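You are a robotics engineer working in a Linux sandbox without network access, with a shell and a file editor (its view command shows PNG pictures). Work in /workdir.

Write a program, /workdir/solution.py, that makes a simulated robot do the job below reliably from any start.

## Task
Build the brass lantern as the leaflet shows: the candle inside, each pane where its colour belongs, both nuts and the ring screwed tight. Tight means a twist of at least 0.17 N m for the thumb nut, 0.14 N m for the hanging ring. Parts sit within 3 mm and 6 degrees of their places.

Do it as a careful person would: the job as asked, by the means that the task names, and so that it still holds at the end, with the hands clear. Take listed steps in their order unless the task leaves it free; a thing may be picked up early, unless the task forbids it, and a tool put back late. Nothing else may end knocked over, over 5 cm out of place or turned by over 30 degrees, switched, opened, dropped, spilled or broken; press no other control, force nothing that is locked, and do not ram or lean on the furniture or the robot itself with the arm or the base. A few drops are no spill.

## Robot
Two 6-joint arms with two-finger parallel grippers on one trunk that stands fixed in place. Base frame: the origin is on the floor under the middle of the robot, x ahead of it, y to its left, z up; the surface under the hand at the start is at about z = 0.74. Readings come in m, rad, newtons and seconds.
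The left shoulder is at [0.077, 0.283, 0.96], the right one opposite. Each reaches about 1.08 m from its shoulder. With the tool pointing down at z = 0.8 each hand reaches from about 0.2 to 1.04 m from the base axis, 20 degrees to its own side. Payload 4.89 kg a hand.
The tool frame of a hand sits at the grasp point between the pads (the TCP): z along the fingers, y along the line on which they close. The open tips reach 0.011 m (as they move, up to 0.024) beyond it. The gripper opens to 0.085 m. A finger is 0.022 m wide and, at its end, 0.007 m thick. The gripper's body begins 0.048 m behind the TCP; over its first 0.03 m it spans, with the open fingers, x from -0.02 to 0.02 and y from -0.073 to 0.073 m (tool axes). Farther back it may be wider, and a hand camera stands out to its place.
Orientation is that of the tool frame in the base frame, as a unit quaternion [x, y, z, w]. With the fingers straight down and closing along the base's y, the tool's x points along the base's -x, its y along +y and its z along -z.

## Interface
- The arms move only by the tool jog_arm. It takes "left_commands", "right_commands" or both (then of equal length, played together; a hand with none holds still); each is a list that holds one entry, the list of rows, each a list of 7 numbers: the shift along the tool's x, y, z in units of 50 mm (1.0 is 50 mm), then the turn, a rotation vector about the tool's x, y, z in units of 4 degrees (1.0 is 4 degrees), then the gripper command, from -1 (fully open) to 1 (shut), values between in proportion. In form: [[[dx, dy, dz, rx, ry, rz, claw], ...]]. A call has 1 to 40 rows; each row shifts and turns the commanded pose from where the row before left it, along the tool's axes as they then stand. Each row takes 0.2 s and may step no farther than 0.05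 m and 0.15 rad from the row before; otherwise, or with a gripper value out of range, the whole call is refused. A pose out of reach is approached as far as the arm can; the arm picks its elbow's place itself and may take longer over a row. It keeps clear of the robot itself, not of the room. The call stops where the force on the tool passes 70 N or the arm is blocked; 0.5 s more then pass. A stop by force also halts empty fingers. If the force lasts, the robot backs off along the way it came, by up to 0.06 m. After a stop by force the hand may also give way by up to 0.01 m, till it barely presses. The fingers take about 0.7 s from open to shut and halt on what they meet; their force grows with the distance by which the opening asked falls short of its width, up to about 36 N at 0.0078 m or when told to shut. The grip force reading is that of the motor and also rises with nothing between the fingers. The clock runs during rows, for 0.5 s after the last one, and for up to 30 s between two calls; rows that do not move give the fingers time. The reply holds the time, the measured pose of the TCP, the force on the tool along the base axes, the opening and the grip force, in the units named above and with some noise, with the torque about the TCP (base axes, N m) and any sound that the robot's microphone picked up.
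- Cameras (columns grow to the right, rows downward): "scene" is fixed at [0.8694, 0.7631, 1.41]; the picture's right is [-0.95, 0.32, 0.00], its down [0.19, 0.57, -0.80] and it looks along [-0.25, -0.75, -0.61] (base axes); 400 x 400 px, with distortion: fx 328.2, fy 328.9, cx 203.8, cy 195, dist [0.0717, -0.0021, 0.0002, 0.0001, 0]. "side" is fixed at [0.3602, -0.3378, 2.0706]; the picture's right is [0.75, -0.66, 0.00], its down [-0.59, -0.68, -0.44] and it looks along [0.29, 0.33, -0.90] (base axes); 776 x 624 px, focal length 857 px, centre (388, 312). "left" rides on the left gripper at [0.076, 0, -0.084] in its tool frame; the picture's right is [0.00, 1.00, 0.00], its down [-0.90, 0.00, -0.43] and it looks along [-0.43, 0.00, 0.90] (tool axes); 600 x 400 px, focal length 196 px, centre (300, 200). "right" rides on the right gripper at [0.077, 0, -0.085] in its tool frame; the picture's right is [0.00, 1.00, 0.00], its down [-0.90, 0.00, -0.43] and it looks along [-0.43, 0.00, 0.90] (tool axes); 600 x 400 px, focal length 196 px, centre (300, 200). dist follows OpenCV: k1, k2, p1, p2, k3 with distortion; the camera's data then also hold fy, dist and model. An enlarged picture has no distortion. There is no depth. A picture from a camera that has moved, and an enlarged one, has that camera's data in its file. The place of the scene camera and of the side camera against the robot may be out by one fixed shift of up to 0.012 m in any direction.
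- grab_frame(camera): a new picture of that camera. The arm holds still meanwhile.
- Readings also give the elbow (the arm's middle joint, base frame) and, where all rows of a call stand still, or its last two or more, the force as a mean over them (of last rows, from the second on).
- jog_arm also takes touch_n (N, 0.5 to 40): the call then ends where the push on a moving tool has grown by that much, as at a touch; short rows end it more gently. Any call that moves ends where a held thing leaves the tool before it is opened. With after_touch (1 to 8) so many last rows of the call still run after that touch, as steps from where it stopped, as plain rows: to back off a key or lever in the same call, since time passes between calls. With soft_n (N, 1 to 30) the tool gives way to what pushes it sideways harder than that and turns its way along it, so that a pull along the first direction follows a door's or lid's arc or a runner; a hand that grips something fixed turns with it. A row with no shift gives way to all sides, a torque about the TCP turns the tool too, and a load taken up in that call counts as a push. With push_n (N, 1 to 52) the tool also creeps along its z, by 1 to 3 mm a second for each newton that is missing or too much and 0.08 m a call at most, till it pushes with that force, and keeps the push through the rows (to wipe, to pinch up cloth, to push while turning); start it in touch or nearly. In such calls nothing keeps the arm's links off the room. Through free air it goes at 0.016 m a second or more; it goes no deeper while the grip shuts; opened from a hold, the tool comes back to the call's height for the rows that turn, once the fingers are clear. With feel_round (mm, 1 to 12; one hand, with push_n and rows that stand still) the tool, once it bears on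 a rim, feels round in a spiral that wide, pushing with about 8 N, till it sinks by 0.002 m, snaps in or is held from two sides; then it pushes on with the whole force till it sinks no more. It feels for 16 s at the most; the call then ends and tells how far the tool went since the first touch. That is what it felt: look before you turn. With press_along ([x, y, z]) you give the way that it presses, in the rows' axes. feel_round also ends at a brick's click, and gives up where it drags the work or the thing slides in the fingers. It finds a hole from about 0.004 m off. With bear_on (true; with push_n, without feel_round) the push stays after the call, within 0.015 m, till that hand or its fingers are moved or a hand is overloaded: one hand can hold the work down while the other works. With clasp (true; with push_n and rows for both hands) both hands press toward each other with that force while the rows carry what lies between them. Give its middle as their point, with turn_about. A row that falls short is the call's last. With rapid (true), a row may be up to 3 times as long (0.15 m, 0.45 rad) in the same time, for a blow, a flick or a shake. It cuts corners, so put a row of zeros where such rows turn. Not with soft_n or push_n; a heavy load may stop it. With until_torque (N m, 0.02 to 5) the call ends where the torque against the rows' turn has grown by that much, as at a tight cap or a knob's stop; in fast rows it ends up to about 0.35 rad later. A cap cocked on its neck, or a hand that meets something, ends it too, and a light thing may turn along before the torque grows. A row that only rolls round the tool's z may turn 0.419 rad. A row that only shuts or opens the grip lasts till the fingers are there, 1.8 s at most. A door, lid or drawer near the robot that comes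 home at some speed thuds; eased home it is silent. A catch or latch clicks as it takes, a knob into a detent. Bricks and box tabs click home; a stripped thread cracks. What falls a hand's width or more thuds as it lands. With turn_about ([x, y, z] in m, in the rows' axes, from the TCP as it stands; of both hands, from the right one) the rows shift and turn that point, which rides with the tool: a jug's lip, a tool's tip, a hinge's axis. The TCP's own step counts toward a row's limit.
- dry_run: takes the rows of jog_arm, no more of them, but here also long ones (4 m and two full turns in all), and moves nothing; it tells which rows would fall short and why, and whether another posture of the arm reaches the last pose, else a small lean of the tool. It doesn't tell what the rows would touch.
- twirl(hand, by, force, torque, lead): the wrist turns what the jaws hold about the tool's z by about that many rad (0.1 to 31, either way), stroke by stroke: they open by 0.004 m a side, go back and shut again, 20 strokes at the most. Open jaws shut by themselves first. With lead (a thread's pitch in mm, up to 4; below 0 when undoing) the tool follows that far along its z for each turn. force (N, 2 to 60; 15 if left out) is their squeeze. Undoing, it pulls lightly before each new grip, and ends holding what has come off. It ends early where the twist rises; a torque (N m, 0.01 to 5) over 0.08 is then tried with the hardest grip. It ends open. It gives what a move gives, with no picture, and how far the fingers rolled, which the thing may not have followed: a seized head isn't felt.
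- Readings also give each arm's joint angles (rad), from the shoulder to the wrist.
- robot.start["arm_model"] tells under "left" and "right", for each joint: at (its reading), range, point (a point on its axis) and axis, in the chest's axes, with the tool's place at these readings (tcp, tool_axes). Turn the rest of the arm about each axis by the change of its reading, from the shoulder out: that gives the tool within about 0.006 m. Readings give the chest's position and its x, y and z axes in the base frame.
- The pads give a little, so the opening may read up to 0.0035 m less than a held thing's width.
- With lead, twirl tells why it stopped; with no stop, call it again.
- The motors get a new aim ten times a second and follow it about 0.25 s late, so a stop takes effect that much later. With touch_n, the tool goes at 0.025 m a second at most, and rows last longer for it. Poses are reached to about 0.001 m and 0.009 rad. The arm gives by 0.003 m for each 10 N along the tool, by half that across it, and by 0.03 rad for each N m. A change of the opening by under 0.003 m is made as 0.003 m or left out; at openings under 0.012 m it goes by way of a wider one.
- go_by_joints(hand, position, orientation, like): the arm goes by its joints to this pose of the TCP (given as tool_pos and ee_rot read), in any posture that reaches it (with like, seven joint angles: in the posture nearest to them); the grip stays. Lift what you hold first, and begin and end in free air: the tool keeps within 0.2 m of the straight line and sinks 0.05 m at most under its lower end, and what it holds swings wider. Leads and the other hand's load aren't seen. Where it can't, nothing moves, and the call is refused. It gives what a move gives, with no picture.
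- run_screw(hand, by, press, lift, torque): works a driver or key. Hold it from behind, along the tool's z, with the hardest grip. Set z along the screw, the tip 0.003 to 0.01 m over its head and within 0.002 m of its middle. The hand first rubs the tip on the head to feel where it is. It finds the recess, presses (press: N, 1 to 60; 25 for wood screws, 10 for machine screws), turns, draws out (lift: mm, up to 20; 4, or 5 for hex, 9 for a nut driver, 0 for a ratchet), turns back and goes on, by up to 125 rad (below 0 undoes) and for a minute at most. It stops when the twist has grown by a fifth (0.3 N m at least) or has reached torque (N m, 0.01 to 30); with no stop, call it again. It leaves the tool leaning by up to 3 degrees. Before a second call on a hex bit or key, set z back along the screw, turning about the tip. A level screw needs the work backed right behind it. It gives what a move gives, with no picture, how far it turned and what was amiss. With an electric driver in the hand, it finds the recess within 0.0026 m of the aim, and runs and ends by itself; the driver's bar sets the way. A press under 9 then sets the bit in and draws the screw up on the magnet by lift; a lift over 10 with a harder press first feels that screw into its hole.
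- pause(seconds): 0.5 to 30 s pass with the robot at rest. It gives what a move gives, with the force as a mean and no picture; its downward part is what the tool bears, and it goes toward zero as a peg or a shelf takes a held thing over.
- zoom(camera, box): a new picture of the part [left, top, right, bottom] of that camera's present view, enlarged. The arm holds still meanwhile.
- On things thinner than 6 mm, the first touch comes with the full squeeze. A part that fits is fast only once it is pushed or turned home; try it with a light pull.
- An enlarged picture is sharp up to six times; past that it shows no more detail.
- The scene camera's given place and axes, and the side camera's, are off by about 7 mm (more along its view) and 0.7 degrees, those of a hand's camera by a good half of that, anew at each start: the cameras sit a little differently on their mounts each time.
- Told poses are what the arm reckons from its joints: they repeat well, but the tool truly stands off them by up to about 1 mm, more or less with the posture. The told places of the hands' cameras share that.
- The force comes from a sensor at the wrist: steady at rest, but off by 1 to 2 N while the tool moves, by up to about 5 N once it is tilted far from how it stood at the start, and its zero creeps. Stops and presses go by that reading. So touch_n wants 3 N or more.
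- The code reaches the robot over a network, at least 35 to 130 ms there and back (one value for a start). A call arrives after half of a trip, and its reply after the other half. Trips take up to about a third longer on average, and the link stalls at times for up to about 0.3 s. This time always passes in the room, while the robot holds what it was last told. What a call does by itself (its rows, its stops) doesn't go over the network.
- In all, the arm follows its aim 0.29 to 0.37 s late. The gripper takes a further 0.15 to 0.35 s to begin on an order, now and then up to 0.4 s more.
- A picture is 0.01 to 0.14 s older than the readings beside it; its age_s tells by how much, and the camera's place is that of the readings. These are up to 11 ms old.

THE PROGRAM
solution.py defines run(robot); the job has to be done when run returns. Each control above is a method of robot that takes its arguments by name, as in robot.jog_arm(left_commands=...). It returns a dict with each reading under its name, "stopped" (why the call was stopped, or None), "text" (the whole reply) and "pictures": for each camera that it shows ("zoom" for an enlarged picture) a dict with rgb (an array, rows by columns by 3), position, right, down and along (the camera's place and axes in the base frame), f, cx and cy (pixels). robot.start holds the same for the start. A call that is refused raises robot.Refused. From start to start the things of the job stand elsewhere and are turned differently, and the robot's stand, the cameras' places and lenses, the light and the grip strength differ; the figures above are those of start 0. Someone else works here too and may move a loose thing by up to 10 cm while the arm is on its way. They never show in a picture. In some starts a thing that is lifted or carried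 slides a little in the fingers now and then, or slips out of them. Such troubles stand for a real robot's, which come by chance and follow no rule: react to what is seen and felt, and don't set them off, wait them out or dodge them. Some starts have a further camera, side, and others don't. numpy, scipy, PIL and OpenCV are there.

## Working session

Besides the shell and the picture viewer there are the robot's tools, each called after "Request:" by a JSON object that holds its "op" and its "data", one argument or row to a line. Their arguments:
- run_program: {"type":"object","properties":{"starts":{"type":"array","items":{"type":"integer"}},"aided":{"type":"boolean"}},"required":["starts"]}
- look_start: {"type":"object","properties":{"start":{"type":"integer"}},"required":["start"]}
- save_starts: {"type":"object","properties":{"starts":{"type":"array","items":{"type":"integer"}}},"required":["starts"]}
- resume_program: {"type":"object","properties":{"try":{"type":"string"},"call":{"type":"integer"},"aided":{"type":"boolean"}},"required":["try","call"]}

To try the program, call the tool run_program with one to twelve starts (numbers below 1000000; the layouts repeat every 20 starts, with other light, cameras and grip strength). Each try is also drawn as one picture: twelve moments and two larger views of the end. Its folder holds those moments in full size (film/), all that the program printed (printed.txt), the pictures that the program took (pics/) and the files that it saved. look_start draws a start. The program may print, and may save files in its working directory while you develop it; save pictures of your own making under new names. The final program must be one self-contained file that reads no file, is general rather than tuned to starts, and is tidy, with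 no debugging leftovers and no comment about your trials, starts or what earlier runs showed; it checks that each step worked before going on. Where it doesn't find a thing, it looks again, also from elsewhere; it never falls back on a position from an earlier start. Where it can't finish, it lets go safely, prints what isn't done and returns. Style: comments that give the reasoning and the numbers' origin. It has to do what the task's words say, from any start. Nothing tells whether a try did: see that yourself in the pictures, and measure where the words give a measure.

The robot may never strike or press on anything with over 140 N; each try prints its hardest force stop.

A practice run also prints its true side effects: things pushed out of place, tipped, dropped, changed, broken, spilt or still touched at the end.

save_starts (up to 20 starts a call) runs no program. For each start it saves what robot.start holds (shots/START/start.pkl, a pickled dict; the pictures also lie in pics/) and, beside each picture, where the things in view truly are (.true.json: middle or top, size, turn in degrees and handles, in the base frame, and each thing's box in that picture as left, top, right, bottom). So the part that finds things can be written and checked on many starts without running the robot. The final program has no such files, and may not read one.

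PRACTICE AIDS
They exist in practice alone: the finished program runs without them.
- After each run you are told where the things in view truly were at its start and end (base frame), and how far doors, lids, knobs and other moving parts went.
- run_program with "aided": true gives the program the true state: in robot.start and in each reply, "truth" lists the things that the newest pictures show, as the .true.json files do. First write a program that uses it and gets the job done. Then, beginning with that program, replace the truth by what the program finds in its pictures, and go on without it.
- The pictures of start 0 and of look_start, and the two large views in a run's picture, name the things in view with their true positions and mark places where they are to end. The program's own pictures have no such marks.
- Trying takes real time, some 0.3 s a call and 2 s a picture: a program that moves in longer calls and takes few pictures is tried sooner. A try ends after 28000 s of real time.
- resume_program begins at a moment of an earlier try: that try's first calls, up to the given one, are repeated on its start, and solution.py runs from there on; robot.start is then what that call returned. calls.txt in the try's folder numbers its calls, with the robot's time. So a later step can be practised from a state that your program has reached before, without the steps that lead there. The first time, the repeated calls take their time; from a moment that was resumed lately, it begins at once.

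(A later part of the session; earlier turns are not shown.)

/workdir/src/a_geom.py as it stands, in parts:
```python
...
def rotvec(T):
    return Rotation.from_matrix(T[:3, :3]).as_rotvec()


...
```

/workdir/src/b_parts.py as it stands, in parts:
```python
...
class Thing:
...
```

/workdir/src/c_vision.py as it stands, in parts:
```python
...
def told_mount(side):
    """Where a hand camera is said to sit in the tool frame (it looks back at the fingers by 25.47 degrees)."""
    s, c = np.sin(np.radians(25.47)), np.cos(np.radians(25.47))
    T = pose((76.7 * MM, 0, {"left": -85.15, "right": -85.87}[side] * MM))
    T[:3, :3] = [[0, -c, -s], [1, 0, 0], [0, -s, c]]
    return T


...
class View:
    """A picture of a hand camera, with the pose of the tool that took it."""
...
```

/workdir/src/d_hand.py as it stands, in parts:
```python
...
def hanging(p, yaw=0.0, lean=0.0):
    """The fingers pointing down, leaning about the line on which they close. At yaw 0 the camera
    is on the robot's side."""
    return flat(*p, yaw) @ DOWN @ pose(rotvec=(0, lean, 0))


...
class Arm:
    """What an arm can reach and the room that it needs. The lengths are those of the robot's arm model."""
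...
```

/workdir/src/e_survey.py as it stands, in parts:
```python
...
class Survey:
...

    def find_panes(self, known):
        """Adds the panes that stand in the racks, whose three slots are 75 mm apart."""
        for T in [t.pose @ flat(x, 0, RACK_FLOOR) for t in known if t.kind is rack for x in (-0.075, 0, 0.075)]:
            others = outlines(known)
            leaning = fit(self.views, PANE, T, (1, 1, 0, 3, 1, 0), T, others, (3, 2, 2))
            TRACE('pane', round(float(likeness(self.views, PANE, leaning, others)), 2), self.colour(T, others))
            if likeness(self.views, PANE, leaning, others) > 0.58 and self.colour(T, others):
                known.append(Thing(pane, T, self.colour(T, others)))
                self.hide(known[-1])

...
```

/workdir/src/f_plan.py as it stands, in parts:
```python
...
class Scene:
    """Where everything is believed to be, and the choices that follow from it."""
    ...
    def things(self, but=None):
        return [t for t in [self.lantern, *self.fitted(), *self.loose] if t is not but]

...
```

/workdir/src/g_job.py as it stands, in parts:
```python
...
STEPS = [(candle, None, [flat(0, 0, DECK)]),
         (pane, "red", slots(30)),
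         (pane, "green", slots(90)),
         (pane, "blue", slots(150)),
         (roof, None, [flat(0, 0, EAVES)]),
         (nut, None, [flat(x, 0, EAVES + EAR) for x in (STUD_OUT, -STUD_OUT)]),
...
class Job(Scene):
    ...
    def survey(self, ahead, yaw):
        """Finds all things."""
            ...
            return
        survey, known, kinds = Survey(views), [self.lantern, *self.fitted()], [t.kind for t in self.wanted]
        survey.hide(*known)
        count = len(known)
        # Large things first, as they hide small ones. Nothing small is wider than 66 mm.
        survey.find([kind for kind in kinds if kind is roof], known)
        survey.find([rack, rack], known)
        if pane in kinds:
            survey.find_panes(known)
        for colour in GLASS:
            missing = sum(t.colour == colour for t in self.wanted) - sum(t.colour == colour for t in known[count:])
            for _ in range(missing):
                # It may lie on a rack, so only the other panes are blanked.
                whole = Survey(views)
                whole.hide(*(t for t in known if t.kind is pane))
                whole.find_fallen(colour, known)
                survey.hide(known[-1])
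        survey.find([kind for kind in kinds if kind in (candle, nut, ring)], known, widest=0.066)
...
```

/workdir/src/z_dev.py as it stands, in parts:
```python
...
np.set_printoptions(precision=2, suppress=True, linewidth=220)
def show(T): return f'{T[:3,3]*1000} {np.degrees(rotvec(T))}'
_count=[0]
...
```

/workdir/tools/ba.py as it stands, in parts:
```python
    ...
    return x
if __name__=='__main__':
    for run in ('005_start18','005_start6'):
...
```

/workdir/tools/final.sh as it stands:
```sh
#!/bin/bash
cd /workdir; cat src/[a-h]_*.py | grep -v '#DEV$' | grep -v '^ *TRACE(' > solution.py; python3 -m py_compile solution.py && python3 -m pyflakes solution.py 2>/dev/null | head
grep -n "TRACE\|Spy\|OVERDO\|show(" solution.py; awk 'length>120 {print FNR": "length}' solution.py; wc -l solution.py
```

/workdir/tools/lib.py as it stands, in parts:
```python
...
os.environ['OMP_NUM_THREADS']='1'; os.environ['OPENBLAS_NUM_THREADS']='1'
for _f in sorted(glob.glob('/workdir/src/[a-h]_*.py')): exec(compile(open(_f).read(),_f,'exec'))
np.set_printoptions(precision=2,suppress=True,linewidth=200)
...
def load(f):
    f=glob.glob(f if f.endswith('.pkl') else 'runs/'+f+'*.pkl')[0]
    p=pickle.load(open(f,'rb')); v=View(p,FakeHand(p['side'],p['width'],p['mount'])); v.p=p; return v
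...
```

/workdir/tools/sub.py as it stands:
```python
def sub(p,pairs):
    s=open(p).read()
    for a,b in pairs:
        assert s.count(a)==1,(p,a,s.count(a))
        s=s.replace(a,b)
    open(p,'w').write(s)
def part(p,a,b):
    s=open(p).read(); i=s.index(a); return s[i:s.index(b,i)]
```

View /workdir/v/a.png

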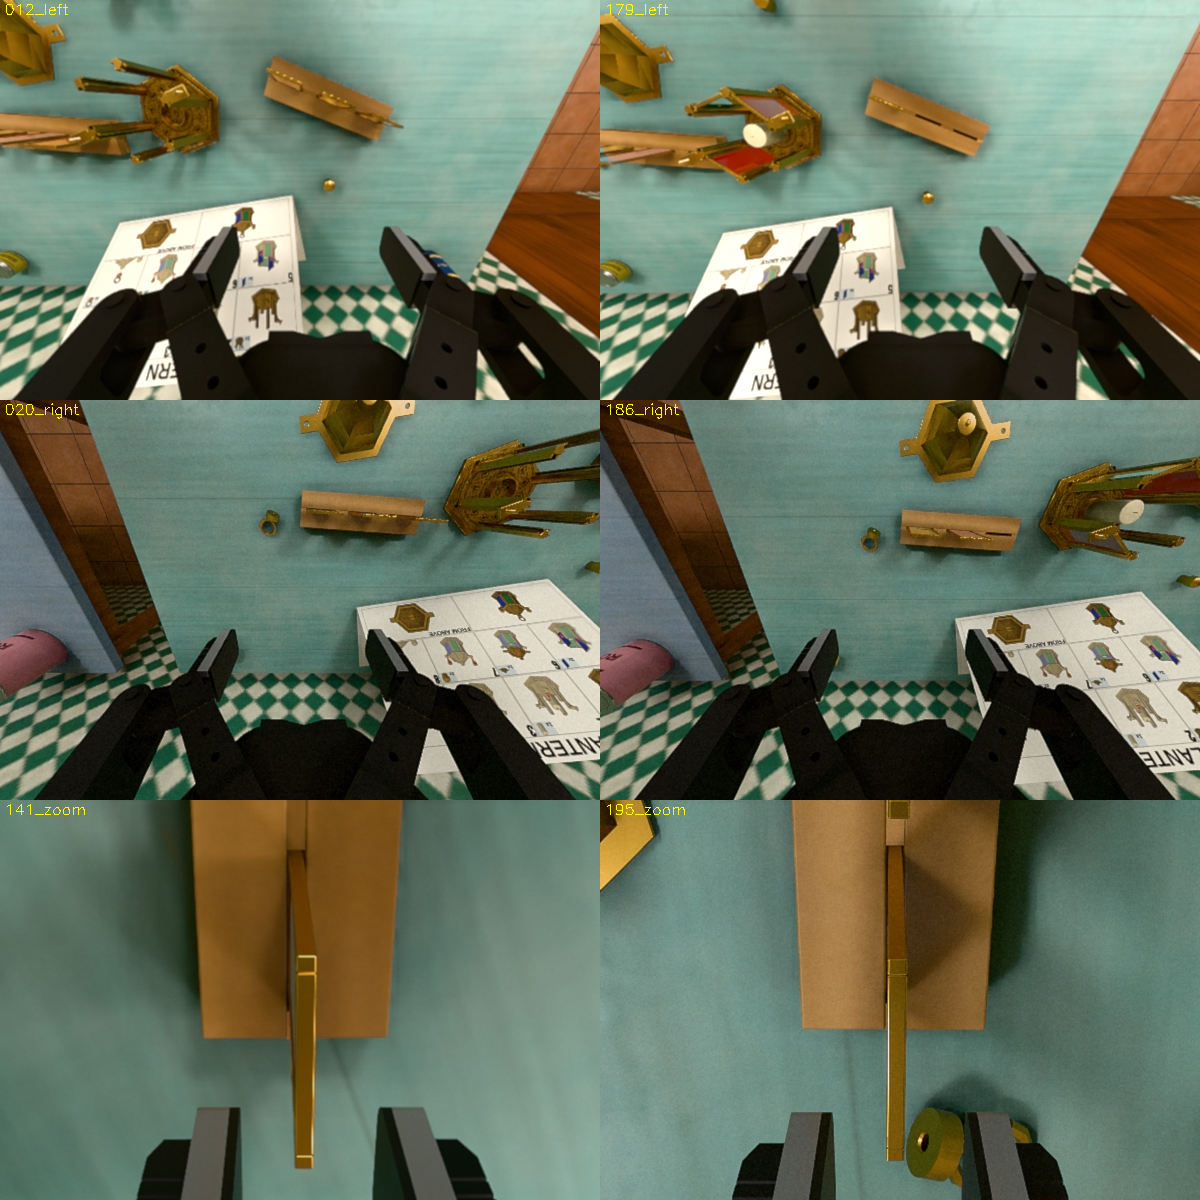

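```bash
cd /workdir; cat > tools/replay.py <<'EOF'
"""Replays the first survey of a final-build run from its saved pictures."""
import sys,glob,json,re
src=''.join(open(f).read() for f in sorted(glob.glob('/workdir/src/[a-h]_*.py')))
exec(src)
np.set_printoptions(precision=3,suppress=True,linewidth=200)
def show(T): return f'{T[:3,3]*1000} {np.degrees(rotvec(T))}'
QUIET=[False]
def TRACE(tag,*a):
    if tag in('pane','fallen','spot') and not QUIET[0]: print(tag,*a)
def picture(f):
    j=json.load(open(f[:-4]+'.json')); j['rgb']=cv2.imread(f)[...,::-1].copy(); return j
class FakeHand(Hand):
    def __init__(s,side,files):
        Arm.__init__(s,side); s.mount=told_mount(side); s.thing=None; s.width=.085; s.files=files; s.aim=hanging((.5,0,1.06))
    def open(s,w): pass
    def travel(s,g): pass
    def go(s,*g,**k): pass
    def park(s): pass
    def look(s,points=None): return View(picture(s.files.pop(0)),s)
def replay(run):
    files=[f for f in sorted(glob.glob(run+'/pics/*.png')) if not f.split('/')[-1].startswith('000')]
    job=Job.__new__(Job); Scene.__init__(job,[FakeHand('left',files),FakeHand('right',files)])
    job.wanted=[Thing(kind,None,colour) for kind,colour,places in STEPS for _ in places]; job.calibrated=False
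    job.survey(0,0); return job
if __name__=='__main__':
    job=replay(sys.argv[1])
    for t in job.things(): print(t,t.upright,show(t.pose),t.middle)
EOF
export OMP_NUM_THREADS=1; cat runs/021_start245/pics/007_left.json | head -c 600; echo; time python tools/replay.py runs/021_start245
```

```text
{"position": [0.5225, 0.5, 1.1442], "right": [0.0008, 1.0, 0.0006], "down": [0.9031, -0.0009, 0.4295], "along": [0.4295, 0.0002, -0.9031], "f": 196.0, "cx": 300.0, "cy": 200.0, "age_s": 0.016}
spot 0.51 [ 0.717 -0.057] [('frame', 1, 0.61)]
spot 0.63 [ 0.612 -0.315] [('roof', 1, 0.91)]
spot 0.67 [0.702 0.216] [('rack', 1, 0.86)]
spot 0.65 [ 0.756 -0.288] [('rack', 1, 0.84)]
pane 0.76 blue
pane 0.78 red
pane 0.74 green
pane 0.58 green
pane 0.71 blue
pane 0.73 red
fallen green 0.65 [ 0.801 -0.243] 0.014 0.63 green
fallen green 0.62 [ 0.801 -0.327] 0.002 0.48 green
fallen green 0.62 [ 1.137 -0.705] 0.05 0.51 green
fallen green 0.61 [ 0.75  -0.363] 0.062 0.67 green
fallen green 0.56 [ 0.795 -0.297] 0.026 0.67 green
spot 0.89 [0.858 0.225] [('nut', 1, 0.81), ('nut', 0, 0.55), ('ring', 1, 0.31), ('ring', 0, 0.1)]
spot 0.89 [ 0.54  -0.093] [('candle', 1, 0.88), ('candle', 0, 0.37), ('nut', 1, 0.42), ('nut', 0, 0.18), ('ring', 1, 0.28), ('ring', 0, 0.21)]
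spot 0.88 [ 0.54  -0.036] [('nut', 1, 0.87), ('nut', 0, 0.67), ('ring', 1, 0.18), ('ring', 0, 0.08)]
spot 0.66 [ 0.765 -0.459] [('ring', 1, 0.15), ('ring', 0, 0.51)]
frame True [720.621 -56.593 740.   ] [  0.      0.    109.976] [ 0.721 -0.057  0.814]
roof True [ 611.087 -311.537  740.   ] [ 0.    -0.    97.879] [ 0.611 -0.312  0.781]
rack True [701.568 215.666 740.   ] [-0.     0.    69.708] [0.702 0.216 0.753]
rack True [ 754.877 -289.817  740.   ] [ 0.    -0.    86.026] [ 0.755 -0.29   0.753]
blue pane True [675.558 145.321 748.   ] [-0.     0.    69.708] [0.676 0.145 0.802]
red pane True [701.568 215.666 748.   ] [-0.     0.    69.708] [0.702 0.216 0.802]
green pane True [727.578 286.011 748.   ] [-0.     0.    69.708] [0.728 0.286 0.802]
blue pane True [ 754.877 -289.817  748.   ] [ 0.    -0.    86.026] [ 0.755 -0.29   0.802]
red pane True [ 760.075 -214.997  748.   ] [ 0.    -0.    86.026] [ 0.76  -0.215  0.802]
green pane False [ 792.235 -236.555  774.351] [ 72.86   54.708 -69.893] [ 0.786 -0.29   0.78 ]
nut True [858.472 225.322 740.   ] [ 0. -0.  0.] [0.858 0.225 0.755]
candle True [540.347 -91.815 740.   ] [ 0. -0. -0.] [ 0.54  -0.092  0.775]
nut True [537.767 -35.843 740.   ] [-0.  0.  0.] [ 0.538 -0.036  0.755]
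ring False [ 755.349 -451.332  754.454] [93.638 56.911 43.198] [ 0.776 -0.462  0.748]
real	0m17.370s
user	0m17.367s
sys	0m0.352s
```

```bash
cd /workdir; cat runs/01[5-8]*/log.txt | grep "^PANE" | awk '{printf "%.2f %s\n",$2,($3=="None"?"none":"col")}' | sort -n | awk '{b=int($1*20+100)/20-5; c[b" "$2]++} END{for(k in c) print k, c[k]}' | sort -n | tr '\n' ';'; echo; grep -H "^PANE 0.[3-6]" runs/01[5-8]*/log.txt | grep -v None | awk '$2<0.66'
export OMP_NUM_THREADS=1; for r in runs/020_start* runs/021_start*; do echo $r; done | xargs -P 2 -I{} sh -c 'python tools/replay.py {} | grep "^pane\|^fallen\|^spot" | awk -v r={} "/^pane/{s=s\" \"\$2} /^fallen/{f++} END{print r,s,\"fallen\",f+0}"'
```

```text
-0.2 none 1;-0.15 none 1;-0.1 col 1;-0.1 none 2;-0.05 col 1;-0.05 none 1;0 col 5;0 none 5;0.05 col 10;0.05 none 2;0.1 col 7;0.1 none 5;0.15 col 9;0.15 none 3;0.2 col 4;0.25 col 3;0.25 none 1;0.3 col 1;0.3 none 2;0.35 col 2;0.45 col 1;0.5 col 1;0.55 col 2;0.6 col 6;0.65 col 24;0.7 col 51;0.75 col 91;0.8 col 42;0.85 col 4;
runs/015_start108/log.txt:PANE 0.65 green
runs/015_start112/log.txt:PANE 0.65 green
runs/015_start112/log.txt:PANE 0.37 green
runs/015_start112/log.txt:PANE 0.37 green
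runs/015_start112/log.txt:PANE 0.3 green
runs/016_start42/log.txt:PANE 0.5 green
runs/016_start45/log.txt:PANE 0.55 green
runs/016_start45/log.txt:PANE 0.45 green
runs/016_start46/log.txt:PANE 0.64 blue
runs/017_start45/log.txt:PANE 0.58 green
runs/017_start46/log.txt:PANE 0.62 blue
runs/018_start124/log.txt:PANE 0.61 green
runs/018_start127/log.txt:PANE 0.63 green
runs/018_start131/log.txt:PANE 0.61 green
runs/018_start135/log.txt:PANE 0.64 green
runs/020_start135  0.77 0.75 0.72 0.66 0.73 0.79 fallen 0
runs/020_start143  0.77 0.73 0.68 0.68 0.78 0.76 fallen 0
runs/020_start152  0.69 0.74 0.76 0.77 0.77 0.67 fallen 0
runs/020_start148  0.79 0.68 0.63 0.63 0.76 0.74 fallen 0
runs/021_start201  0.72 0.75 0.79 0.75 0.81 0.85 fallen 0
runs/021_start222  0.81 0.83 0.73 0.71 0.72 0.66 fallen 0
runs/021_start266  0.77 0.81 0.78 0.78 0.78 0.77 fallen 0
runs/021_start245  0.76 0.78 0.74 0.58 0.71 0.73 fallen 5
runs/021_start290  0.77 0.72 0.68 0.7 0.77 0.78 fallen 0
runs/021_start313  0.75 0.75 0.76 0.76 0.79 0.72 fallen 0
runs/021_start334  0.73 0.76 0.79 0.8 0.84 0.74 fallen 0
runs/021_start357  0.67 0.73 0.72 0.67 0.65 0.67 fallen 0
runs/021_start379  0.85 0.82 0.76 0.76 0.81 0.76 fallen 0
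runs/021_start404  0.85 0.83 0.74 0.8 0.76 0.75 fallen 0
runs/021_start418  0.81 0.78 0.75 0.78 0.77 0.83 fallen 0
runs/021_start435  0.76 0.73 0.75 0.75 0.76 0.77 fallen 0
```

```bash
cd /workdir; cat > /tmp/e.py <<'EOF'
exec(open('tools/sub.py').read())
sub('src/e_survey.py',[
('''    def find_panes(self, known):
        """Adds the panes that stand in the racks, whose three slots are 75 mm apart."""
''','''    def find_panes(self, known, least):
        """Adds the panes of at least this likeness that stand in the racks, whose three slots are 75 mm apart."""
'''),
('others) > 0.58 and self.colour','others) > least and self.colour')])
sub('src/g_job.py',[
('''            survey.find_panes(known)
''','''            # Once the work has begun, a pane may have fallen and lean beside its slot, so more is asked.
            survey.find_panes(known, 0.58 if self.loose else 0.4)
''')])
EOF
python /tmp/e.py; tools/final.sh; export OMP_NUM_THREADS=1; python tools/replay.py runs/021_start245 | grep "pane"; grep -n -i "trial\|\brun [0-9]\|start [0-9]\|earlier\|debug\|showed\|tested" solution.py; grep -n "#" solution.py | cut -c1-170
```

```text
1698 solution.py
pane 0.76 blue
pane 0.78 red
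pane 0.74 green
pane 0.58 green
pane 0.71 blue
pane 0.73 red
blue pane True [675.558 145.321 748.   ] [-0.     0.    69.708] [0.676 0.145 0.802]
red pane True [701.568 215.666 748.   ] [-0.     0.    69.708] [0.702 0.216 0.802]
green pane True [727.578 286.011 748.   ] [-0.     0.    69.708] [0.728 0.286 0.802]
green pane True [ 749.679 -364.637  748.   ] [ 0.    -0.    86.026] [ 0.75  -0.365  0.802]
blue pane True [ 754.877 -289.817  748.   ] [ 0.    -0.    86.026] [ 0.755 -0.29   0.802]
red pane True [ 760.075 -214.997  748.   ] [ 0.    -0.    86.026] [ 0.76  -0.215  0.802]
21:# ---------------------------------------------------------------- poses (4 x 4 matrices)
75:# ---------------------------------------------------------------- shapes
94:        # An edge: its two corners, its two faces, and whether it shows only as an outline.
189:# ---------------------------------------------------------------- the parts
190:# Sizes in mm, measured in enlarged pictures. Each origin is the middle of the underside.
193:DECK = 24 * MM          # the frame's floor, on which the panes and the candle stand
194:EAVES = 134 * MM        # the top of the posts and brackets, on which the roof lies
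195:STUD_OUT = 80 * MM      # the two studs stand this far out on the frame's x axis
196:SLOT_OUT = 50.25 * MM   # the middle of the grooves, from the frame's axis
198:ROOF_KNOB = 74 * MM     # the top of the roof's knob, on which the ring ends
199:EAR = 3.2 * MM          # thickness of the roof's ears, on which the nuts end
212:    # A post is a core with two lips on either side; the groove between them is 5.3 wide.
287:END_OVER_END = pose(2 * PANE.middle, (np.pi, 0, 0))     # a pane's two ends are alike
296:# The ring lies on the rim of its boss and the far side of its hoop.
336:# ---------------------------------------------------------------- the gripper, in the tool frame
364:# ---------------------------------------------------------------- pictures
523:            # Neighbouring points share their errors, so each counts as if it were 2 pixels uncertain.
553:# ---------------------------------------------------------------- the arms
557:STRETCH = 0.81      # of the 0.817 m that upper arm and forearm span when straight
558:ROLL = 2.8          # the last joint ends at 3.05 rad
559:CRUISE = 1.06       # with the TCP this high, the fingers and what they hold clear the lantern by 4 cm
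560:NO_WAY = 100.0      # the cost of what can't be done
594:        self.base = np.array([0.06, 0.42 * self.sign, 0.96])    # where the first two axes meet
595:        self.barred = []    # poses on the way to which the hand has met something
686:        self.thing = None       # what the fingers hold
687:        self.held = None        # its pose in the tool frame
689:        self.aim = self.pose    # the commanded pose, from which rows count
784:# ---------------------------------------------------------------- a plan of the table
790:# Hues are log(red / green) and log(blue / green), less those of the table.
799:# Brass and wood lie at red 0.25 to 0.7 and blue under -0.2. Glass pales where it is seen at a slant.
822:        # Each camera has its own colour cast. Most of what lies straight ahead of the robot is table.
831:        self.inland = distance_to(hull == 0)    # how far each cell lies from the table's edge
920:        # Bare table speaks against the glass. Other colours hardly do: they may hide it or shine through.
933:            # A pixel covers 2 mm here, too much for taking a pane off the table: it is laid onto it.
1018:# ---------------------------------------------------------------- choosing hands and grasps
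1023:APPROACH = 0.018    # the fingers come down this much wider than the thing
1024:RELEASE = 0.012     # and let it go by this much, which the posts and the candle leave room for
1025:HOVER = 0.005       # a part is lined up this far above where it first meets the lantern
1052:        # The roof's knob is round, so the fingers can close on it from any side.
1055:    # Across it, near its foot. The hand may lean along it, and roll round it unless it is a pane.
1064:        # The tips must get 3 mm past its widest place and stay 2 mm off the table. At a pane, which
1065:        # is only 4 mm thick, that place is the lower edge, and less has to do.
1098:        self.lantern = None                 # the frame; once the roof is on, the two as one
1099:        self.built = {}                     # the other parts in it, each with its pose in the frame
1100:        self.loose = []                     # racks and parts on the table
1168:            sight = T[:3, :3] @ [-np.sin(0.26), 0, np.cos(0.26)]    # past the fingers
1190:            # A stroke must get past the turn after which the fingers fit the part again.
1199:# ---------------------------------------------------------------- the job
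1206:# The leaflet's steps. It shows like colours opposite each other, and from the stud on the left to
1207:# the one on the right, which is anticlockwise seen from above: red, green, blue.
1215:STATIONS = [(0.60, 0.45), (0.82, 0.45), (0.78, 0.12), (0.60, 0.12)]     # each hand's half of the table
1216:# For each attempt at a step: how far the stations are moved ahead, and how the cameras are turned.
1218:ON_FLATS = (3, 0, 3, 0, 3, 0)   # between flat pads a part can slide two ways and turn about one (mm, degrees)
1219:ON_ROUND = (3, 1, 3, 1, 3, 1)   # held by a round place or by its edges, it can also roll a little
1220:PITCH = 1 * MM                  # of the M6 studs
1221:SPARE_TWIST = 0.04              # N m over what is asked: three times the noise of the torque less its zero
1229:        self.sure = False       # whether the scene is as believed
1230:        self.lowered = None     # the part last lowered into a place, and that place, till it is seen there
1231:        self.slack = None       # a part that sits on its stud but is not yet tight
1232:        self.twists = {}        # each part that is screwed down, with the twist that it took
1233:        # A picture that gives the arithmetic nothing to work on ends in a ValueError.
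1282:    # ---- finding the things
1300:        # Large things first, as they hide small ones. Nothing small is wider than 66 mm.
1304:            # Once the work has begun, a pane may have fallen and lean beside its slot, so more is asked.
1309:                # It may lie on a rack, so only the other panes are blanked.
1332:                # The fingertips stay 8 cm over the studs.
1347:            # It may lean in its slot by 3 degrees; the fingers will straighten it about its foot.
1357:    # ---- taking a part
1371:        # Of two alike parts, each gets the place that leaves the best way for the other.
1379:                # The roof will hide the frame from this hand's camera, so it looks first, from the same pose.
1408:        # Gently till a pane is out of its slot, so as not to drag the rack along.
1462:    # ---- putting it in
1472:                # What is neither on the table nor in a hand may be in its place after all.
1507:        # Fast till the part is 15 mm over the lantern's top; the second hand comes only after the first.
1515:            # The part may have slid down in the fingers; the pictures will tell.
1584:            # A chamfer guides it in, but only under a push that makes the arm give sideways.
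1607:    # ---- screwing
1644:        row = ROW if G[2, 2] < -0.999 else ROW / 2      # only a pure roll may pass 0.15 rad a row
1675:            # A small step counts as half a radian, so that pads which only slip end the loop too.
```

Request:
{"op": "run_program", "data": {
  "starts": [505,520,543,567,588,609,631,652,676,698,702,724]
}}

```text
start 505: the program ran to its end; ended at 1014 s after 469 calls; force stops 0; side effects: none; picture: runs/022_start505/film.png
truly, at the start (base frame, m): lantern frame middle [0.721, -0.056, 0.814], turned -70.0 degrees; green pane middle [0.728, 0.287, 0.802], turned -110.0 degrees; red pane middle [0.702, 0.216, 0.802], turned -110.0 degrees; blue pane middle [0.676, 0.146, 0.802], turned -110.0 degrees; red pane middle [0.761, -0.215, 0.802], turned -94.0 degrees; blue pane middle [0.756, -0.289, 0.802], turned -94.0 degrees; green pane middle [0.751, -0.364, 0.802], turned -94.0 degrees; pillar candle middle [0.541, -0.092, 0.776], turned -68.0 degrees; lantern roof middle [0.612, -0.311, 0.781], turned -82.0 degrees; thumb nut middle [0.859, 0.226, 0.755], turned 161.0 degrees; thumb nut middle [0.538, -0.036, 0.755], turned 111.0 degrees; hanging ring middle [0.777, -0.462, 0.748], turned 62.0 degrees; pane rack middle [0.756, -0.289, 0.753], turned -94.0 degrees; pane rack middle [0.702, 0.216, 0.753], turned -110.0 degrees
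truly, at the end (base frame, m): lantern frame middle [0.722, -0.056, 0.814], turned -71.0 degrees; green pane middle [0.675, -0.073, 0.818], turned 109.0 degrees; red pane middle [0.684, -0.024, 0.818], turned -131.0 degrees; blue pane middle [0.731, -0.006, 0.818], turned 169.0 degrees; red pane middle [0.76, -0.089, 0.818], turned -130.0 degrees; blue pane middle [0.713, -0.105, 0.818], turned 170.0 degrees; green pane middle [0.77, -0.04, 0.818], turned -70.0 degrees; pillar candle middle [0.722, -0.057, 0.8], turned -93.0 degrees; lantern roof middle [0.722, -0.057, 0.915], turned -71.0 degrees; thumb nut middle [0.695, 0.019, 0.892], turned 71.0 degrees; thumb nut middle [0.748, -0.132, 0.892], turned 7.0 degrees; hanging ring middle [0.722, -0.057, 0.972], turned -127.0 degrees
The nut took 0.30 N m (0.17 is asked).
The nut took 0.31 N m (0.17 is asked).
The ring took 0.26 N m (0.14 is asked).
The lantern is built.

start 520: the program ran to its end; ended at 1046 s after 478 calls; force stops 0; side effects: none; picture: runs/022_start520/film.png
truly, at the start (base frame, m): lantern frame middle [0.698, 0.14, 0.814], turned 59.0 degrees; green pane middle [0.871, 0.344, 0.802], turned -89.0 degrees; red pane middle [0.873, 0.269, 0.802], turned -89.0 degrees; blue pane middle [0.874, 0.194, 0.802], turned -89.0 degrees; red pane middle [0.859, -0.124, 0.802], turned -91.0 degrees; blue pane middle [0.858, -0.199, 0.802], turned -91.0 degrees; green pane middle [0.856, -0.274, 0.802], turned -91.0 degrees; pillar candle middle [0.751, 0.328, 0.776], turned 124.0 degrees; lantern roof middle [0.705, -0.167, 0.781], turned 165.0 degrees; thumb nut middle [0.602, 0.369, 0.755], turned -162.0 degrees; thumb nut middle [0.658, 0.33, 0.755], turned -31.0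 degrees; hanging ring middle [0.898, 0.062, 0.748], turned -114.0 degrees; pane rack middle [0.858, -0.199, 0.753], turned -91.0 degrees
truly, at the end (base frame, m): lantern frame middle [0.698, 0.14, 0.814], turned 60.0 degrees; green pane middle [0.742, 0.114, 0.818], turned -120.0 degrees; red pane middle [0.698, 0.19, 0.818], turned 0.0 degrees; blue pane middle [0.741, 0.165, 0.818], turned -60.0 degrees; red pane middle [0.698, 0.09, 0.818], turned 180.0 degrees; blue pane middle [0.654, 0.115, 0.818], turned -60.0 degrees; green pane middle [0.655, 0.165, 0.818], turned -120.0 degrees; pillar candle middle [0.697, 0.14, 0.8], turned 124.0 degrees; lantern roof middle [0.698, 0.139, 0.915], turned -120.0 degrees; thumb nut middle [0.657, 0.071, 0.892], turned -151.0 degrees; thumb nut middle [0.738, 0.209, 0.892], turned -9.0 degrees; hanging ring middle [0.698, 0.139, 0.972], turned 0.0 degrees
The nut took 0.35 N m (0.17 is asked).
The nut took 0.34 N m (0.17 is asked).
The ring took 0.24 N m (0.14 is asked).
The lantern is built.

start 543: the program ran to its end; ended at 1030 s after 518 calls; force stops 0; side effects: none; picture: runs/022_start543/film.png
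truly, at the start (base frame, m): lantern frame middle [0.805, 0.003, 0.814], turned -91.0 degrees; green pane middle [0.759, 0.38, 0.802], turned -102.0 degrees; red pane middle [0.743, 0.307, 0.802], turned -102.0 degrees; blue pane middle [0.727, 0.233, 0.802], turned -102.0 degrees; red pane middle [0.818, -0.195, 0.802], turned -68.0 degrees; blue pane middle [0.846, -0.265, 0.802], turned -68.0 degrees; green pane middle [0.874, -0.335, 0.802], turned -68.0 degrees; pillar candle middle [0.615, 0.066, 0.776], turned -38.0 degrees; lantern roof middle [0.664, -0.298, 0.781], turned -119.0 degrees; thumb nut middle [0.85, 0.148, 0.755], turned -96.0 degrees; thumb nut middle [0.617, 0.151, 0.755], turned 112.0 degrees; hanging ring middle [0.626, -0.05, 0.748], turned 13.0 degrees; pane rack middle [0.743, 0.307, 0.753], turned -102.0 degrees
truly, at the end (base frame, m): lantern frame middle [0.805, 0.002, 0.814], turned -92.0 degrees; green pane middle [0.755, 0.003, 0.818], turned 88.0 degrees; red pane middle [0.782, 0.046, 0.818], turned -152.0 degrees; blue pane middle [0.831, 0.045, 0.818], turned 148.0 degrees; red pane middle [0.83, -0.042, 0.818], turned 28.0 degrees; blue pane middle [0.778, -0.041, 0.818], turned -32.0 degrees; green pane middle [0.855, 0.0, 0.818], turned 88.0 degrees; pillar candle middle [0.806, 0.002, 0.8], turned -59.0 degrees; lantern roof middle [0.805, 0.001, 0.915], turned -92.0 degrees; thumb nut middle [0.808, 0.082, 0.892], turned 147.0 degrees; thumb nut middle [0.803, -0.078, 0.892], turned 148.0 degrees; hanging ring middle [0.805, 0.001, 0.972], turned 14.0 degrees
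Looking again, because the nut slipped out of the right hand.
The nut took 0.34 N m (0.17 is asked).
The nut took 0.38 N m (0.17 is asked).
The ring took 0.26 N m (0.14 is asked).
The lantern is built.

start 567: the program ran to its end; ended at 1124 s after 530 calls; force stops 0; side effects: none; picture: runs/022_start567/film.png
truly, at the start (base frame, m): lantern frame middle [0.696, -0.002, 0.814], turned 2.0 degrees; green pane middle [0.736, 0.375, 0.802], turned -68.0 degrees; red pane middle [0.764, 0.305, 0.802], turned -68.0 degrees; blue pane middle [0.792, 0.235, 0.802], turned -68.0 degrees; red pane middle [0.779, -0.214, 0.802], turned -71.0 degrees; blue pane middle [0.803, -0.285, 0.802], turned -71.0 degrees; green pane middle [0.827, -0.356, 0.802], turned -71.0 degrees; pillar candle middle [0.542, -0.102, 0.776], turned -44.0 degrees; lantern roof middle [0.578, -0.343, 0.781], turned 77.0 degrees; thumb nut middle [0.782, 0.125, 0.755], turned -38.0 degrees; thumb nut middle [0.659, 0.242, 0.755], turned -59.0 degrees; hanging ring middle [0.691, -0.136, 0.748], turned -86.0 degrees; pane rack middle [0.803, -0.285, 0.753], turned -71.0 degrees; pane rack middle [0.764, 0.305, 0.753], turned -68.0 degrees
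truly, at the end (base frame, m): lantern frame middle [0.696, -0.001, 0.814], turned 2.0 degrees; green pane middle [0.694, 0.05, 0.818], turned 2.0 degrees; red pane middle [0.739, 0.026, 0.818], turned -58.0 degrees; blue pane middle [0.651, 0.023, 0.818], turned 62.0 degrees; red pane middle [0.653, -0.027, 0.818], turned -58.0 degrees; blue pane middle [0.74, -0.024, 0.818], turned 62.0 degrees; green pane middle [0.698, -0.051, 0.818], turned 2.0 degrees; pillar candle middle [0.696, -0.001, 0.8], turned -57.0 degrees; lantern roof middle [0.695, 0.0, 0.915], turned -178.0 degrees; thumb nut middle [0.616, -0.004, 0.892], turned -39.0 degrees; thumb nut middle [0.776, 0.002, 0.892], turned -93.0 degrees; hanging ring middle [0.695, 0.0, 0.972], turned -159.0 degrees
Looking again, because the left hand closed to 0.0 mm instead of 24 mm.
The nut took 0.26 N m (0.17 is asked).
The nut took 0.31 N m (0.17 is asked).
The ring took 0.24 N m (0.14 is asked).
The lantern is built.

start 588: the program ran to its end; ended at 1007 s after 480 calls; force stops 0; side effects: none; picture: runs/022_start588/film.png
truly, at the start (base frame, m): lantern frame middle [0.747, 0.015, 0.814], turned 23.0 degrees; green pane middle [0.92, 0.345, 0.802], turned -111.0 degrees; red pane middle [0.894, 0.275, 0.802], turned -111.0 degrees; blue pane middle [0.867, 0.204, 0.802], turned -111.0 degrees; red pane middle [0.914, -0.071, 0.802], turned -83.0 degrees; blue pane middle [0.923, -0.145, 0.802], turned -83.0 degrees; green pane middle [0.933, -0.22, 0.802], turned -83.0 degrees; pillar candle middle [0.79, 0.15, 0.776], turned 98.0 degrees; lantern roof middle [0.738, -0.245, 0.781], turned -68.0 degrees; thumb nut middle [0.682, 0.222, 0.755], turned -119.0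 degrees; thumb nut middle [0.616, 0.23, 0.755], turned 145.0 degrees; hanging ring middle [0.894, 0.005, 0.748], turned -1.0 degrees; pane rack middle [0.923, -0.145, 0.753], turned -83.0 degrees
truly, at the end (base frame, m): lantern frame middle [0.747, 0.015, 0.814], turned 23.0 degrees; green pane middle [0.727, 0.062, 0.818], turned -157.0 degrees; red pane middle [0.777, 0.056, 0.818], turned 143.0 degrees; blue pane middle [0.697, 0.022, 0.818], turned 83.0 degrees; red pane middle [0.716, -0.025, 0.818], turned -37.0 degrees; blue pane middle [0.797, 0.008, 0.818], turned -97.0 degrees; green pane middle [0.767, -0.031, 0.818], turned 23.0 degrees; pillar candle middle [0.747, 0.015, 0.8], turned 46.0 degrees; lantern roof middle [0.747, 0.015, 0.915], turned 23.0 degrees; thumb nut middle [0.673, -0.016, 0.892], turned -143.0 degrees; thumb nut middle [0.821, 0.046, 0.892], turned 133.0 degrees; hanging ring middle [0.747, 0.015, 0.972], turned 143.0 degrees
The nut took 0.25 N m (0.17 is asked).
The nut took 0.25 N m (0.17 is asked).
The ring took 0.24 N m (0.14 is asked).
The lantern is built.

start 609: the program ran to its end; ended at 968 s after 465 calls; force stops 0; side effects: none; picture: runs/022_start609/film.png
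truly, at the start (base frame, m): lantern frame middle [0.626, 0.16, 0.814], turned -87.0 degrees; green pane middle [0.79, 0.502, 0.802], turned -85.0 degrees; red pane middle [0.797, 0.427, 0.802], turned -85.0 degrees; blue pane middle [0.804, 0.352, 0.802], turned -85.0 degrees; red pane middle [0.763, -0.081, 0.802], turned -95.0 degrees; blue pane middle [0.757, -0.155, 0.802], turned -95.0 degrees; green pane middle [0.751, -0.23, 0.802], turned -95.0 degrees; pillar candle middle [0.524, 0.315, 0.776], turned 77.0 degrees; lantern roof middle [0.608, -0.139, 0.781], turned 65.0 degrees; thumb nut middle [0.822, 0.246, 0.755], turned -174.0 degrees; thumb nut middle [0.778, 0.61, 0.755], turned 23.0 degrees; hanging ring middle [0.828, 0.148, 0.748], turned 133.0 degrees; pane rack middle [0.797, 0.427, 0.753], turned -85.0 degrees; pane rack middle [0.757, -0.155, 0.753], turned -95.0 degrees
truly, at the end (base frame, m): lantern frame middle [0.626, 0.16, 0.814], turned -87.0 degrees; green pane middle [0.676, 0.162, 0.818], turned 93.0 degrees; red pane middle [0.653, 0.118, 0.818], turned -147.0 degrees; blue pane middle [0.649, 0.205, 0.818], turned -27.0 degrees; red pane middle [0.599, 0.203, 0.818], turned 33.0 degrees; blue pane middle [0.604, 0.115, 0.818], turned 153.0 degrees; green pane middle [0.576, 0.157, 0.818], turned -87.0 degrees; pillar candle middle [0.626, 0.16, 0.8], turned 50.0 degrees; lantern roof middle [0.626, 0.16, 0.915], turned 93.0 degrees; thumb nut middle [0.63, 0.08, 0.892], turned 92.0 degrees; thumb nut middle [0.622, 0.24, 0.892], turned -99.0 degrees; hanging ring middle [0.626, 0.16, 0.972], turned 33.0 degrees
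The nut took 0.25 N m (0.17 is asked).
The nut took 0.29 N m (0.17 is asked).
The ring took 0.60 N m (0.14 is asked).
The lantern is built.

start 631: the program ran to its end; ended at 1079 s after 518 calls; force stops 0; side effects: none; picture: runs/022_start631/film.png
truly, at the start (base frame, m): lantern frame middle [0.756, 0.108, 0.814], turned -130.0 degrees; green pane middle [0.894, 0.468, 0.802], turned -101.0 degrees; red pane middle [0.879, 0.395, 0.802], turned -101.0 degrees; blue pane middle [0.864, 0.321, 0.802], turned -101.0 degrees; red pane middle [0.901, -0.087, 0.802], turned -111.0 degrees; blue pane middle [0.874, -0.157, 0.802], turned -111.0 degrees; green pane middle [0.846, -0.227, 0.802], turned -111.0 degrees; pillar candle middle [0.591, 0.077, 0.776], turned 111.0 degrees; lantern roof middle [0.698, -0.165, 0.781], turned 76.0 degrees; thumb nut middle [0.906, 0.054, 0.755], turned -121.0 degrees; thumb nut middle [0.604, 0.231, 0.755], turned -22.0 degrees; hanging ring middle [0.704, 0.305, 0.748], turned 153.0 degrees; pane rack middle [0.879, 0.395, 0.753], turned -101.0 degrees; leaflet middle [1.079, 0.183, 0.873], turned -94.0 degrees
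truly, at the end (base frame, m): lantern frame middle [0.757, 0.108, 0.814], turned -130.0 degrees; green pane middle [0.795, 0.076, 0.818], turned -130.0 degrees; red pane middle [0.766, 0.157, 0.818], turned 170.0 degrees; blue pane middle [0.804, 0.125, 0.818], turned 110.0 degrees; red pane middle [0.747, 0.059, 0.818], turned 170.0 degrees; blue pane middle [0.709, 0.09, 0.818], turned -70.0 degrees; green pane middle [0.718, 0.14, 0.818], turned -130.0 degrees; pillar candle middle [0.756, 0.108, 0.8], turned 116.0 degrees; lantern roof middle [0.757, 0.109, 0.915], turned 50.0 degrees; thumb nut middle [0.705, 0.047, 0.892], turned -43.0 degrees; thumb nut middle [0.808, 0.169, 0.892], turned -6.0 degrees; hanging ring middle [0.757, 0.109, 0.972], turned -6.0 degrees
The nut took 0.23 N m (0.17 is asked).
The nut took 0.22 N m (0.17 is asked).
The ring took 0.27 N m (0.14 is asked).
The lantern is built.

start 652: the program ran to its end; ended at 1025 s after 467 calls; force stops 0; side effects: none; picture: runs/022_start652/film.png
truly, at the start (base frame, m): lantern frame middle [0.691, 0.047, 0.814], turned -88.0 degrees; green pane middle [0.793, 0.399, 0.802], turned -99.0 degrees; red pane middle [0.782, 0.325, 0.802], turned -99.0 degrees; blue pane middle [0.77, 0.251, 0.802], turned -99.0 degrees; red pane middle [0.693, -0.187, 0.802], turned -79.0 degrees; blue pane middle [0.707, -0.261, 0.802], turned -79.0 degrees; green pane middle [0.721, -0.335, 0.802], turned -79.0 degrees; pillar candle middle [0.568, 0.022, 0.776], turned 98.0 degrees; lantern roof middle [0.565, -0.214, 0.781], turned 94.0 degrees; thumb nut middle [0.68, 0.331, 0.755], turned -100.0 degrees; thumb nut middle [0.572, 0.144, 0.755], turned 101.0 degrees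; hanging ring middle [0.738, -0.096, 0.748], turned 114.0 degrees; pane rack middle [0.707, -0.261, 0.753], turned -79.0 degrees; pane rack middle [0.782, 0.325, 0.753], turned -99.0 degrees
truly, at the end (base frame, m): lantern frame middle [0.69, 0.047, 0.814], turned -88.0 degrees; green pane middle [0.741, 0.049, 0.818], turned 92.0 degrees; red pane middle [0.664, 0.09, 0.818], turned -148.0 degrees; blue pane middle [0.715, 0.092, 0.818], turned 151.0 degrees; red pane middle [0.717, 0.004, 0.818], turned 31.0 degrees; blue pane middle [0.667, 0.003, 0.818], turned -28.0 degrees; green pane middle [0.64, 0.045, 0.818], turned 91.0 degrees; pillar candle middle [0.691, 0.047, 0.8], turned 21.0 degrees; lantern roof middle [0.69, 0.047, 0.915], turned 92.0 degrees; thumb nut middle [0.693, -0.033, 0.892], turned 169.0 degrees; thumb nut middle [0.688, 0.127, 0.892], turned 23.0 degrees; hanging ring middle [0.69, 0.047, 0.972], turned -147.0 degrees
The nut took 0.27 N m (0.17 is asked).
The nut took 0.31 N m (0.17 is asked).
The ring took 0.24 N m (0.14 is asked).
The lantern is built.

start 676: the program ran to its end; ended at 1038 s after 461 calls; force stops 0; side effects: none; picture: runs/022_start676/film.png
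truly, at the start (base frame, m): lantern frame middle [0.777, 0.049, 0.814], turned -180.0 degrees; green pane middle [0.869, 0.32, 0.802], turned -95.0 degrees; red pane middle [0.862, 0.245, 0.802], turned -95.0 degrees; blue pane middle [0.855, 0.171, 0.802], turned -95.0 degrees; red pane middle [0.858, -0.212, 0.802], turned -106.0 degrees; blue pane middle [0.838, -0.284, 0.802], turned -106.0 degrees; green pane middle [0.817, -0.356, 0.802], turned -106.0 degrees; pillar candle middle [0.636, 0.142, 0.776], turned 12.0 degrees; lantern roof middle [0.667, -0.368, 0.781], turned -97.0 degrees; thumb nut middle [0.714, -0.108, 0.755], turned 88.0 degrees; thumb nut middle [0.621, 0.2, 0.755], turned -120.0 degrees; hanging ring middle [0.867, -0.117, 0.748], turned -144.0 degrees; pane rack middle [0.862, 0.245, 0.753], turned -95.0 degrees; pane rack middle [0.838, -0.284, 0.753], turned -106.0 degrees
truly, at the end (base frame, m): lantern frame middle [0.775, 0.049, 0.814], turned -180.0 degrees; green pane middle [0.776, 0.099, 0.818], turned 180.0 degrees; red pane middle [0.819, 0.073, 0.818], turned 120.0 degrees; blue pane middle [0.819, 0.023, 0.818], turned 60.0 degrees; red pane middle [0.733, 0.023, 0.818], turned 120.0 degrees; blue pane middle [0.731, 0.073, 0.818], turned -120.0 degrees; green pane middle [0.775, -0.002, 0.818], turned -180.0 degrees; pillar candle middle [0.775, 0.048, 0.8], turned 27.0 degrees; lantern roof middle [0.775, 0.048, 0.915], turned 0.0 degrees; thumb nut middle [0.695, 0.048, 0.892], turned 62.0 degrees; thumb nut middle [0.855, 0.049, 0.892], turned -138.0 degrees; hanging ring middle [0.775, 0.048, 0.972], turned 122.0 degrees
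The nut took 0.34 N m (0.17 is asked).
The nut took 0.30 N m (0.17 is asked).
The ring took 0.24 N m (0.14 is asked).
The lantern is built.

start 698: the program ran to its end; ended at 1096 s after 532 calls; force stops 0; side effects: none; picture: runs/022_start698/film.png
truly, at the start (base frame, m): lantern frame middle [0.798, 0.045, 0.814], turned 178.0 degrees; green pane middle [0.829, 0.338, 0.802], turned -80.0 degrees; red pane middle [0.842, 0.264, 0.802], turned -80.0 degrees; blue pane middle [0.855, 0.191, 0.802], turned -80.0 degrees; red pane middle [0.824, -0.15, 0.802], turned -88.0 degrees; blue pane middle [0.828, -0.225, 0.802], turned -88.0 degrees; green pane middle [0.831, -0.3, 0.802], turned -88.0 degrees; pillar candle middle [0.722, 0.275, 0.776], turned -7.0 degrees; lantern roof middle [0.635, -0.216, 0.781], turned 41.0 degrees; thumb nut middle [0.696, 0.221, 0.755], turned 54.0 degrees; thumb nut middle [0.583, 0.432, 0.755], turned -8.0 degrees; hanging ring middle [0.642, -0.016, 0.748], turned 125.0 degrees; pane rack middle [0.842, 0.264, 0.753], turned -80.0 degrees; pane rack middle [0.828, -0.225, 0.753], turned -88.0 degrees
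truly, at the end (base frame, m): lantern frame middle [0.799, 0.046, 0.814], turned 177.0 degrees; green pane middle [0.802, 0.096, 0.818], turned -3.0 degrees; red pane middle [0.844, 0.069, 0.818], turned -62.0 degrees; blue pane middle [0.757, 0.073, 0.818], turned 57.0 degrees; red pane middle [0.755, 0.023, 0.818], turned 117.0 degrees; blue pane middle [0.842, 0.018, 0.818], turned -122.0 degrees; green pane middle [0.797, -0.004, 0.818], turned -3.0 degrees; pillar candle middle [0.799, 0.046, 0.8], turned -10.0 degrees; lantern roof middle [0.8, 0.046, 0.915], turned -3.0 degrees; thumb nut middle [0.72, 0.049, 0.892], turned 17.0 degrees; thumb nut middle [0.879, 0.042, 0.892], turned -74.0 degrees; hanging ring middle [0.8, 0.046, 0.972], turned 120.0 degrees
Looking again, because the roof is not where it was.
The nut took 0.29 N m (0.17 is asked).
The nut took 0.28 N m (0.17 is asked).
The ring took 0.25 N m (0.14 is asked).
The lantern is built.

start 702: the program ran to its end; ended at 952 s after 464 calls; force stops 0; side effects: none; picture: runs/022_start702/film.png
truly, at the start (base frame, m): lantern frame middle [0.542, 0.104, 0.814], turned 158.0 degrees; green pane middle [0.607, 0.419, 0.802], turned -55.0 degrees; red pane middle [0.65, 0.357, 0.802], turned -55.0 degrees; blue pane middle [0.693, 0.296, 0.802], turned -55.0 degrees; red pane middle [0.731, -0.029, 0.802], turned -95.0 degrees; blue pane middle [0.724, -0.103, 0.802], turned -95.0 degrees; green pane middle [0.718, -0.178, 0.802], turned -95.0 degrees; pillar candle middle [0.748, 0.199, 0.776], turned 179.0 degrees; lantern roof middle [0.634, -0.367, 0.781], turned -98.0 degrees; thumb nut middle [0.76, 0.143, 0.755], turned -74.0 degrees; thumb nut middle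 [0.446, 0.378, 0.755], turned -94.0 degrees; hanging ring middle [0.631, -0.117, 0.748], turned -76.0 degrees; pane rack middle [0.65, 0.357, 0.753], turned -55.0 degrees; pane rack middle [0.724, -0.103, 0.753], turned -95.0 degrees
truly, at the end (base frame, m): lantern frame middle [0.542, 0.103, 0.814], turned 158.0 degrees; green pane middle [0.561, 0.149, 0.818], turned -22.0 degrees; red pane middle [0.492, 0.096, 0.818], turned -82.0 degrees; blue pane middle [0.511, 0.142, 0.818], turned 38.0 degrees; red pane middle [0.591, 0.11, 0.818], turned -82.0 degrees; blue pane middle [0.574, 0.063, 0.818], turned -142.0 degrees; green pane middle [0.524, 0.056, 0.818], turned 158.0 degrees; pillar candle middle [0.542, 0.103, 0.8], turned 158.0 degrees; lantern roof middle [0.543, 0.103, 0.915], turned -22.0 degrees; thumb nut middle [0.468, 0.133, 0.892], turned -176.0 degrees; thumb nut middle [0.616, 0.073, 0.892], turned -149.0 degrees; hanging ring middle [0.543, 0.103, 0.972], turned 101.0 degrees; pane rack middle [0.65, 0.358, 0.753], turned -55.0 degrees
The nut took 0.24 N m (0.17 is asked).
The nut took 0.26 N m (0.17 is asked).
The ring took 0.25 N m (0.14 is asked).
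The lantern is built.

start 724: the program ran to its end; ended at 1077 s after 497 calls; force stops 0; side effects: none; picture: runs/022_start724/film.png
truly, at the start (base frame, m): lantern frame middle [0.819, 0.025, 0.814], turned -90.0 degrees; green pane middle [0.783, 0.413, 0.802], turned -69.0 degrees; red pane middle [0.81, 0.343, 0.802], turned -69.0 degrees; blue pane middle [0.836, 0.273, 0.802], turned -69.0 degrees; red pane middle [0.869, -0.166, 0.802], turned -104.0 degrees; blue pane middle [0.851, -0.239, 0.802], turned -104.0 degrees; green pane middle [0.832, -0.311, 0.802], turned -104.0 degrees; pillar candle middle [0.681, 0.071, 0.776], turned 149.0 degrees; lantern roof middle [0.68, -0.27, 0.781], turned -177.0 degrees; thumb nut middle [0.653, 0.145, 0.755], turned -22.0 degrees; thumb nut middle [0.925, 0.276, 0.755], turned 15.0 degrees; hanging ring middle [0.693, 0.002, 0.748], turned 68.0 degrees; pane rack middle [0.81, 0.343, 0.753], turned -69.0 degrees
truly, at the end (base frame, m): lantern frame middle [0.819, 0.028, 0.814], turned -95.0 degrees; green pane middle [0.868, 0.024, 0.818], turned -95.0 degrees; red pane middle [0.798, 0.074, 0.818], turned 25.0 degrees; blue pane middle [0.848, 0.069, 0.818], turned -35.0 degrees; red pane middle [0.84, -0.017, 0.818], turned -155.0 degrees; blue pane middle [0.79, -0.014, 0.818], turned 145.0 degrees; green pane middle [0.769, 0.032, 0.818], turned -95.0 degrees; pillar candle middle [0.818, 0.028, 0.8], turned 128.0 degrees; lantern roof middle [0.818, 0.028, 0.915], turned -96.0 degrees; thumb nut middle [0.812, -0.052, 0.892], turned 4.0 degrees; thumb nut middle [0.826, 0.108, 0.892], turned -89.0 degrees; hanging ring middle [0.818, 0.028, 0.972], turned 70.0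 degrees
Looking again, because the ring is not where it was.
The nut took 0.37 N m (0.17 is asked).
The nut took 0.35 N m (0.17 is asked).
The ring took 0.22 N m (0.14 is asked).
The lantern is built.
```

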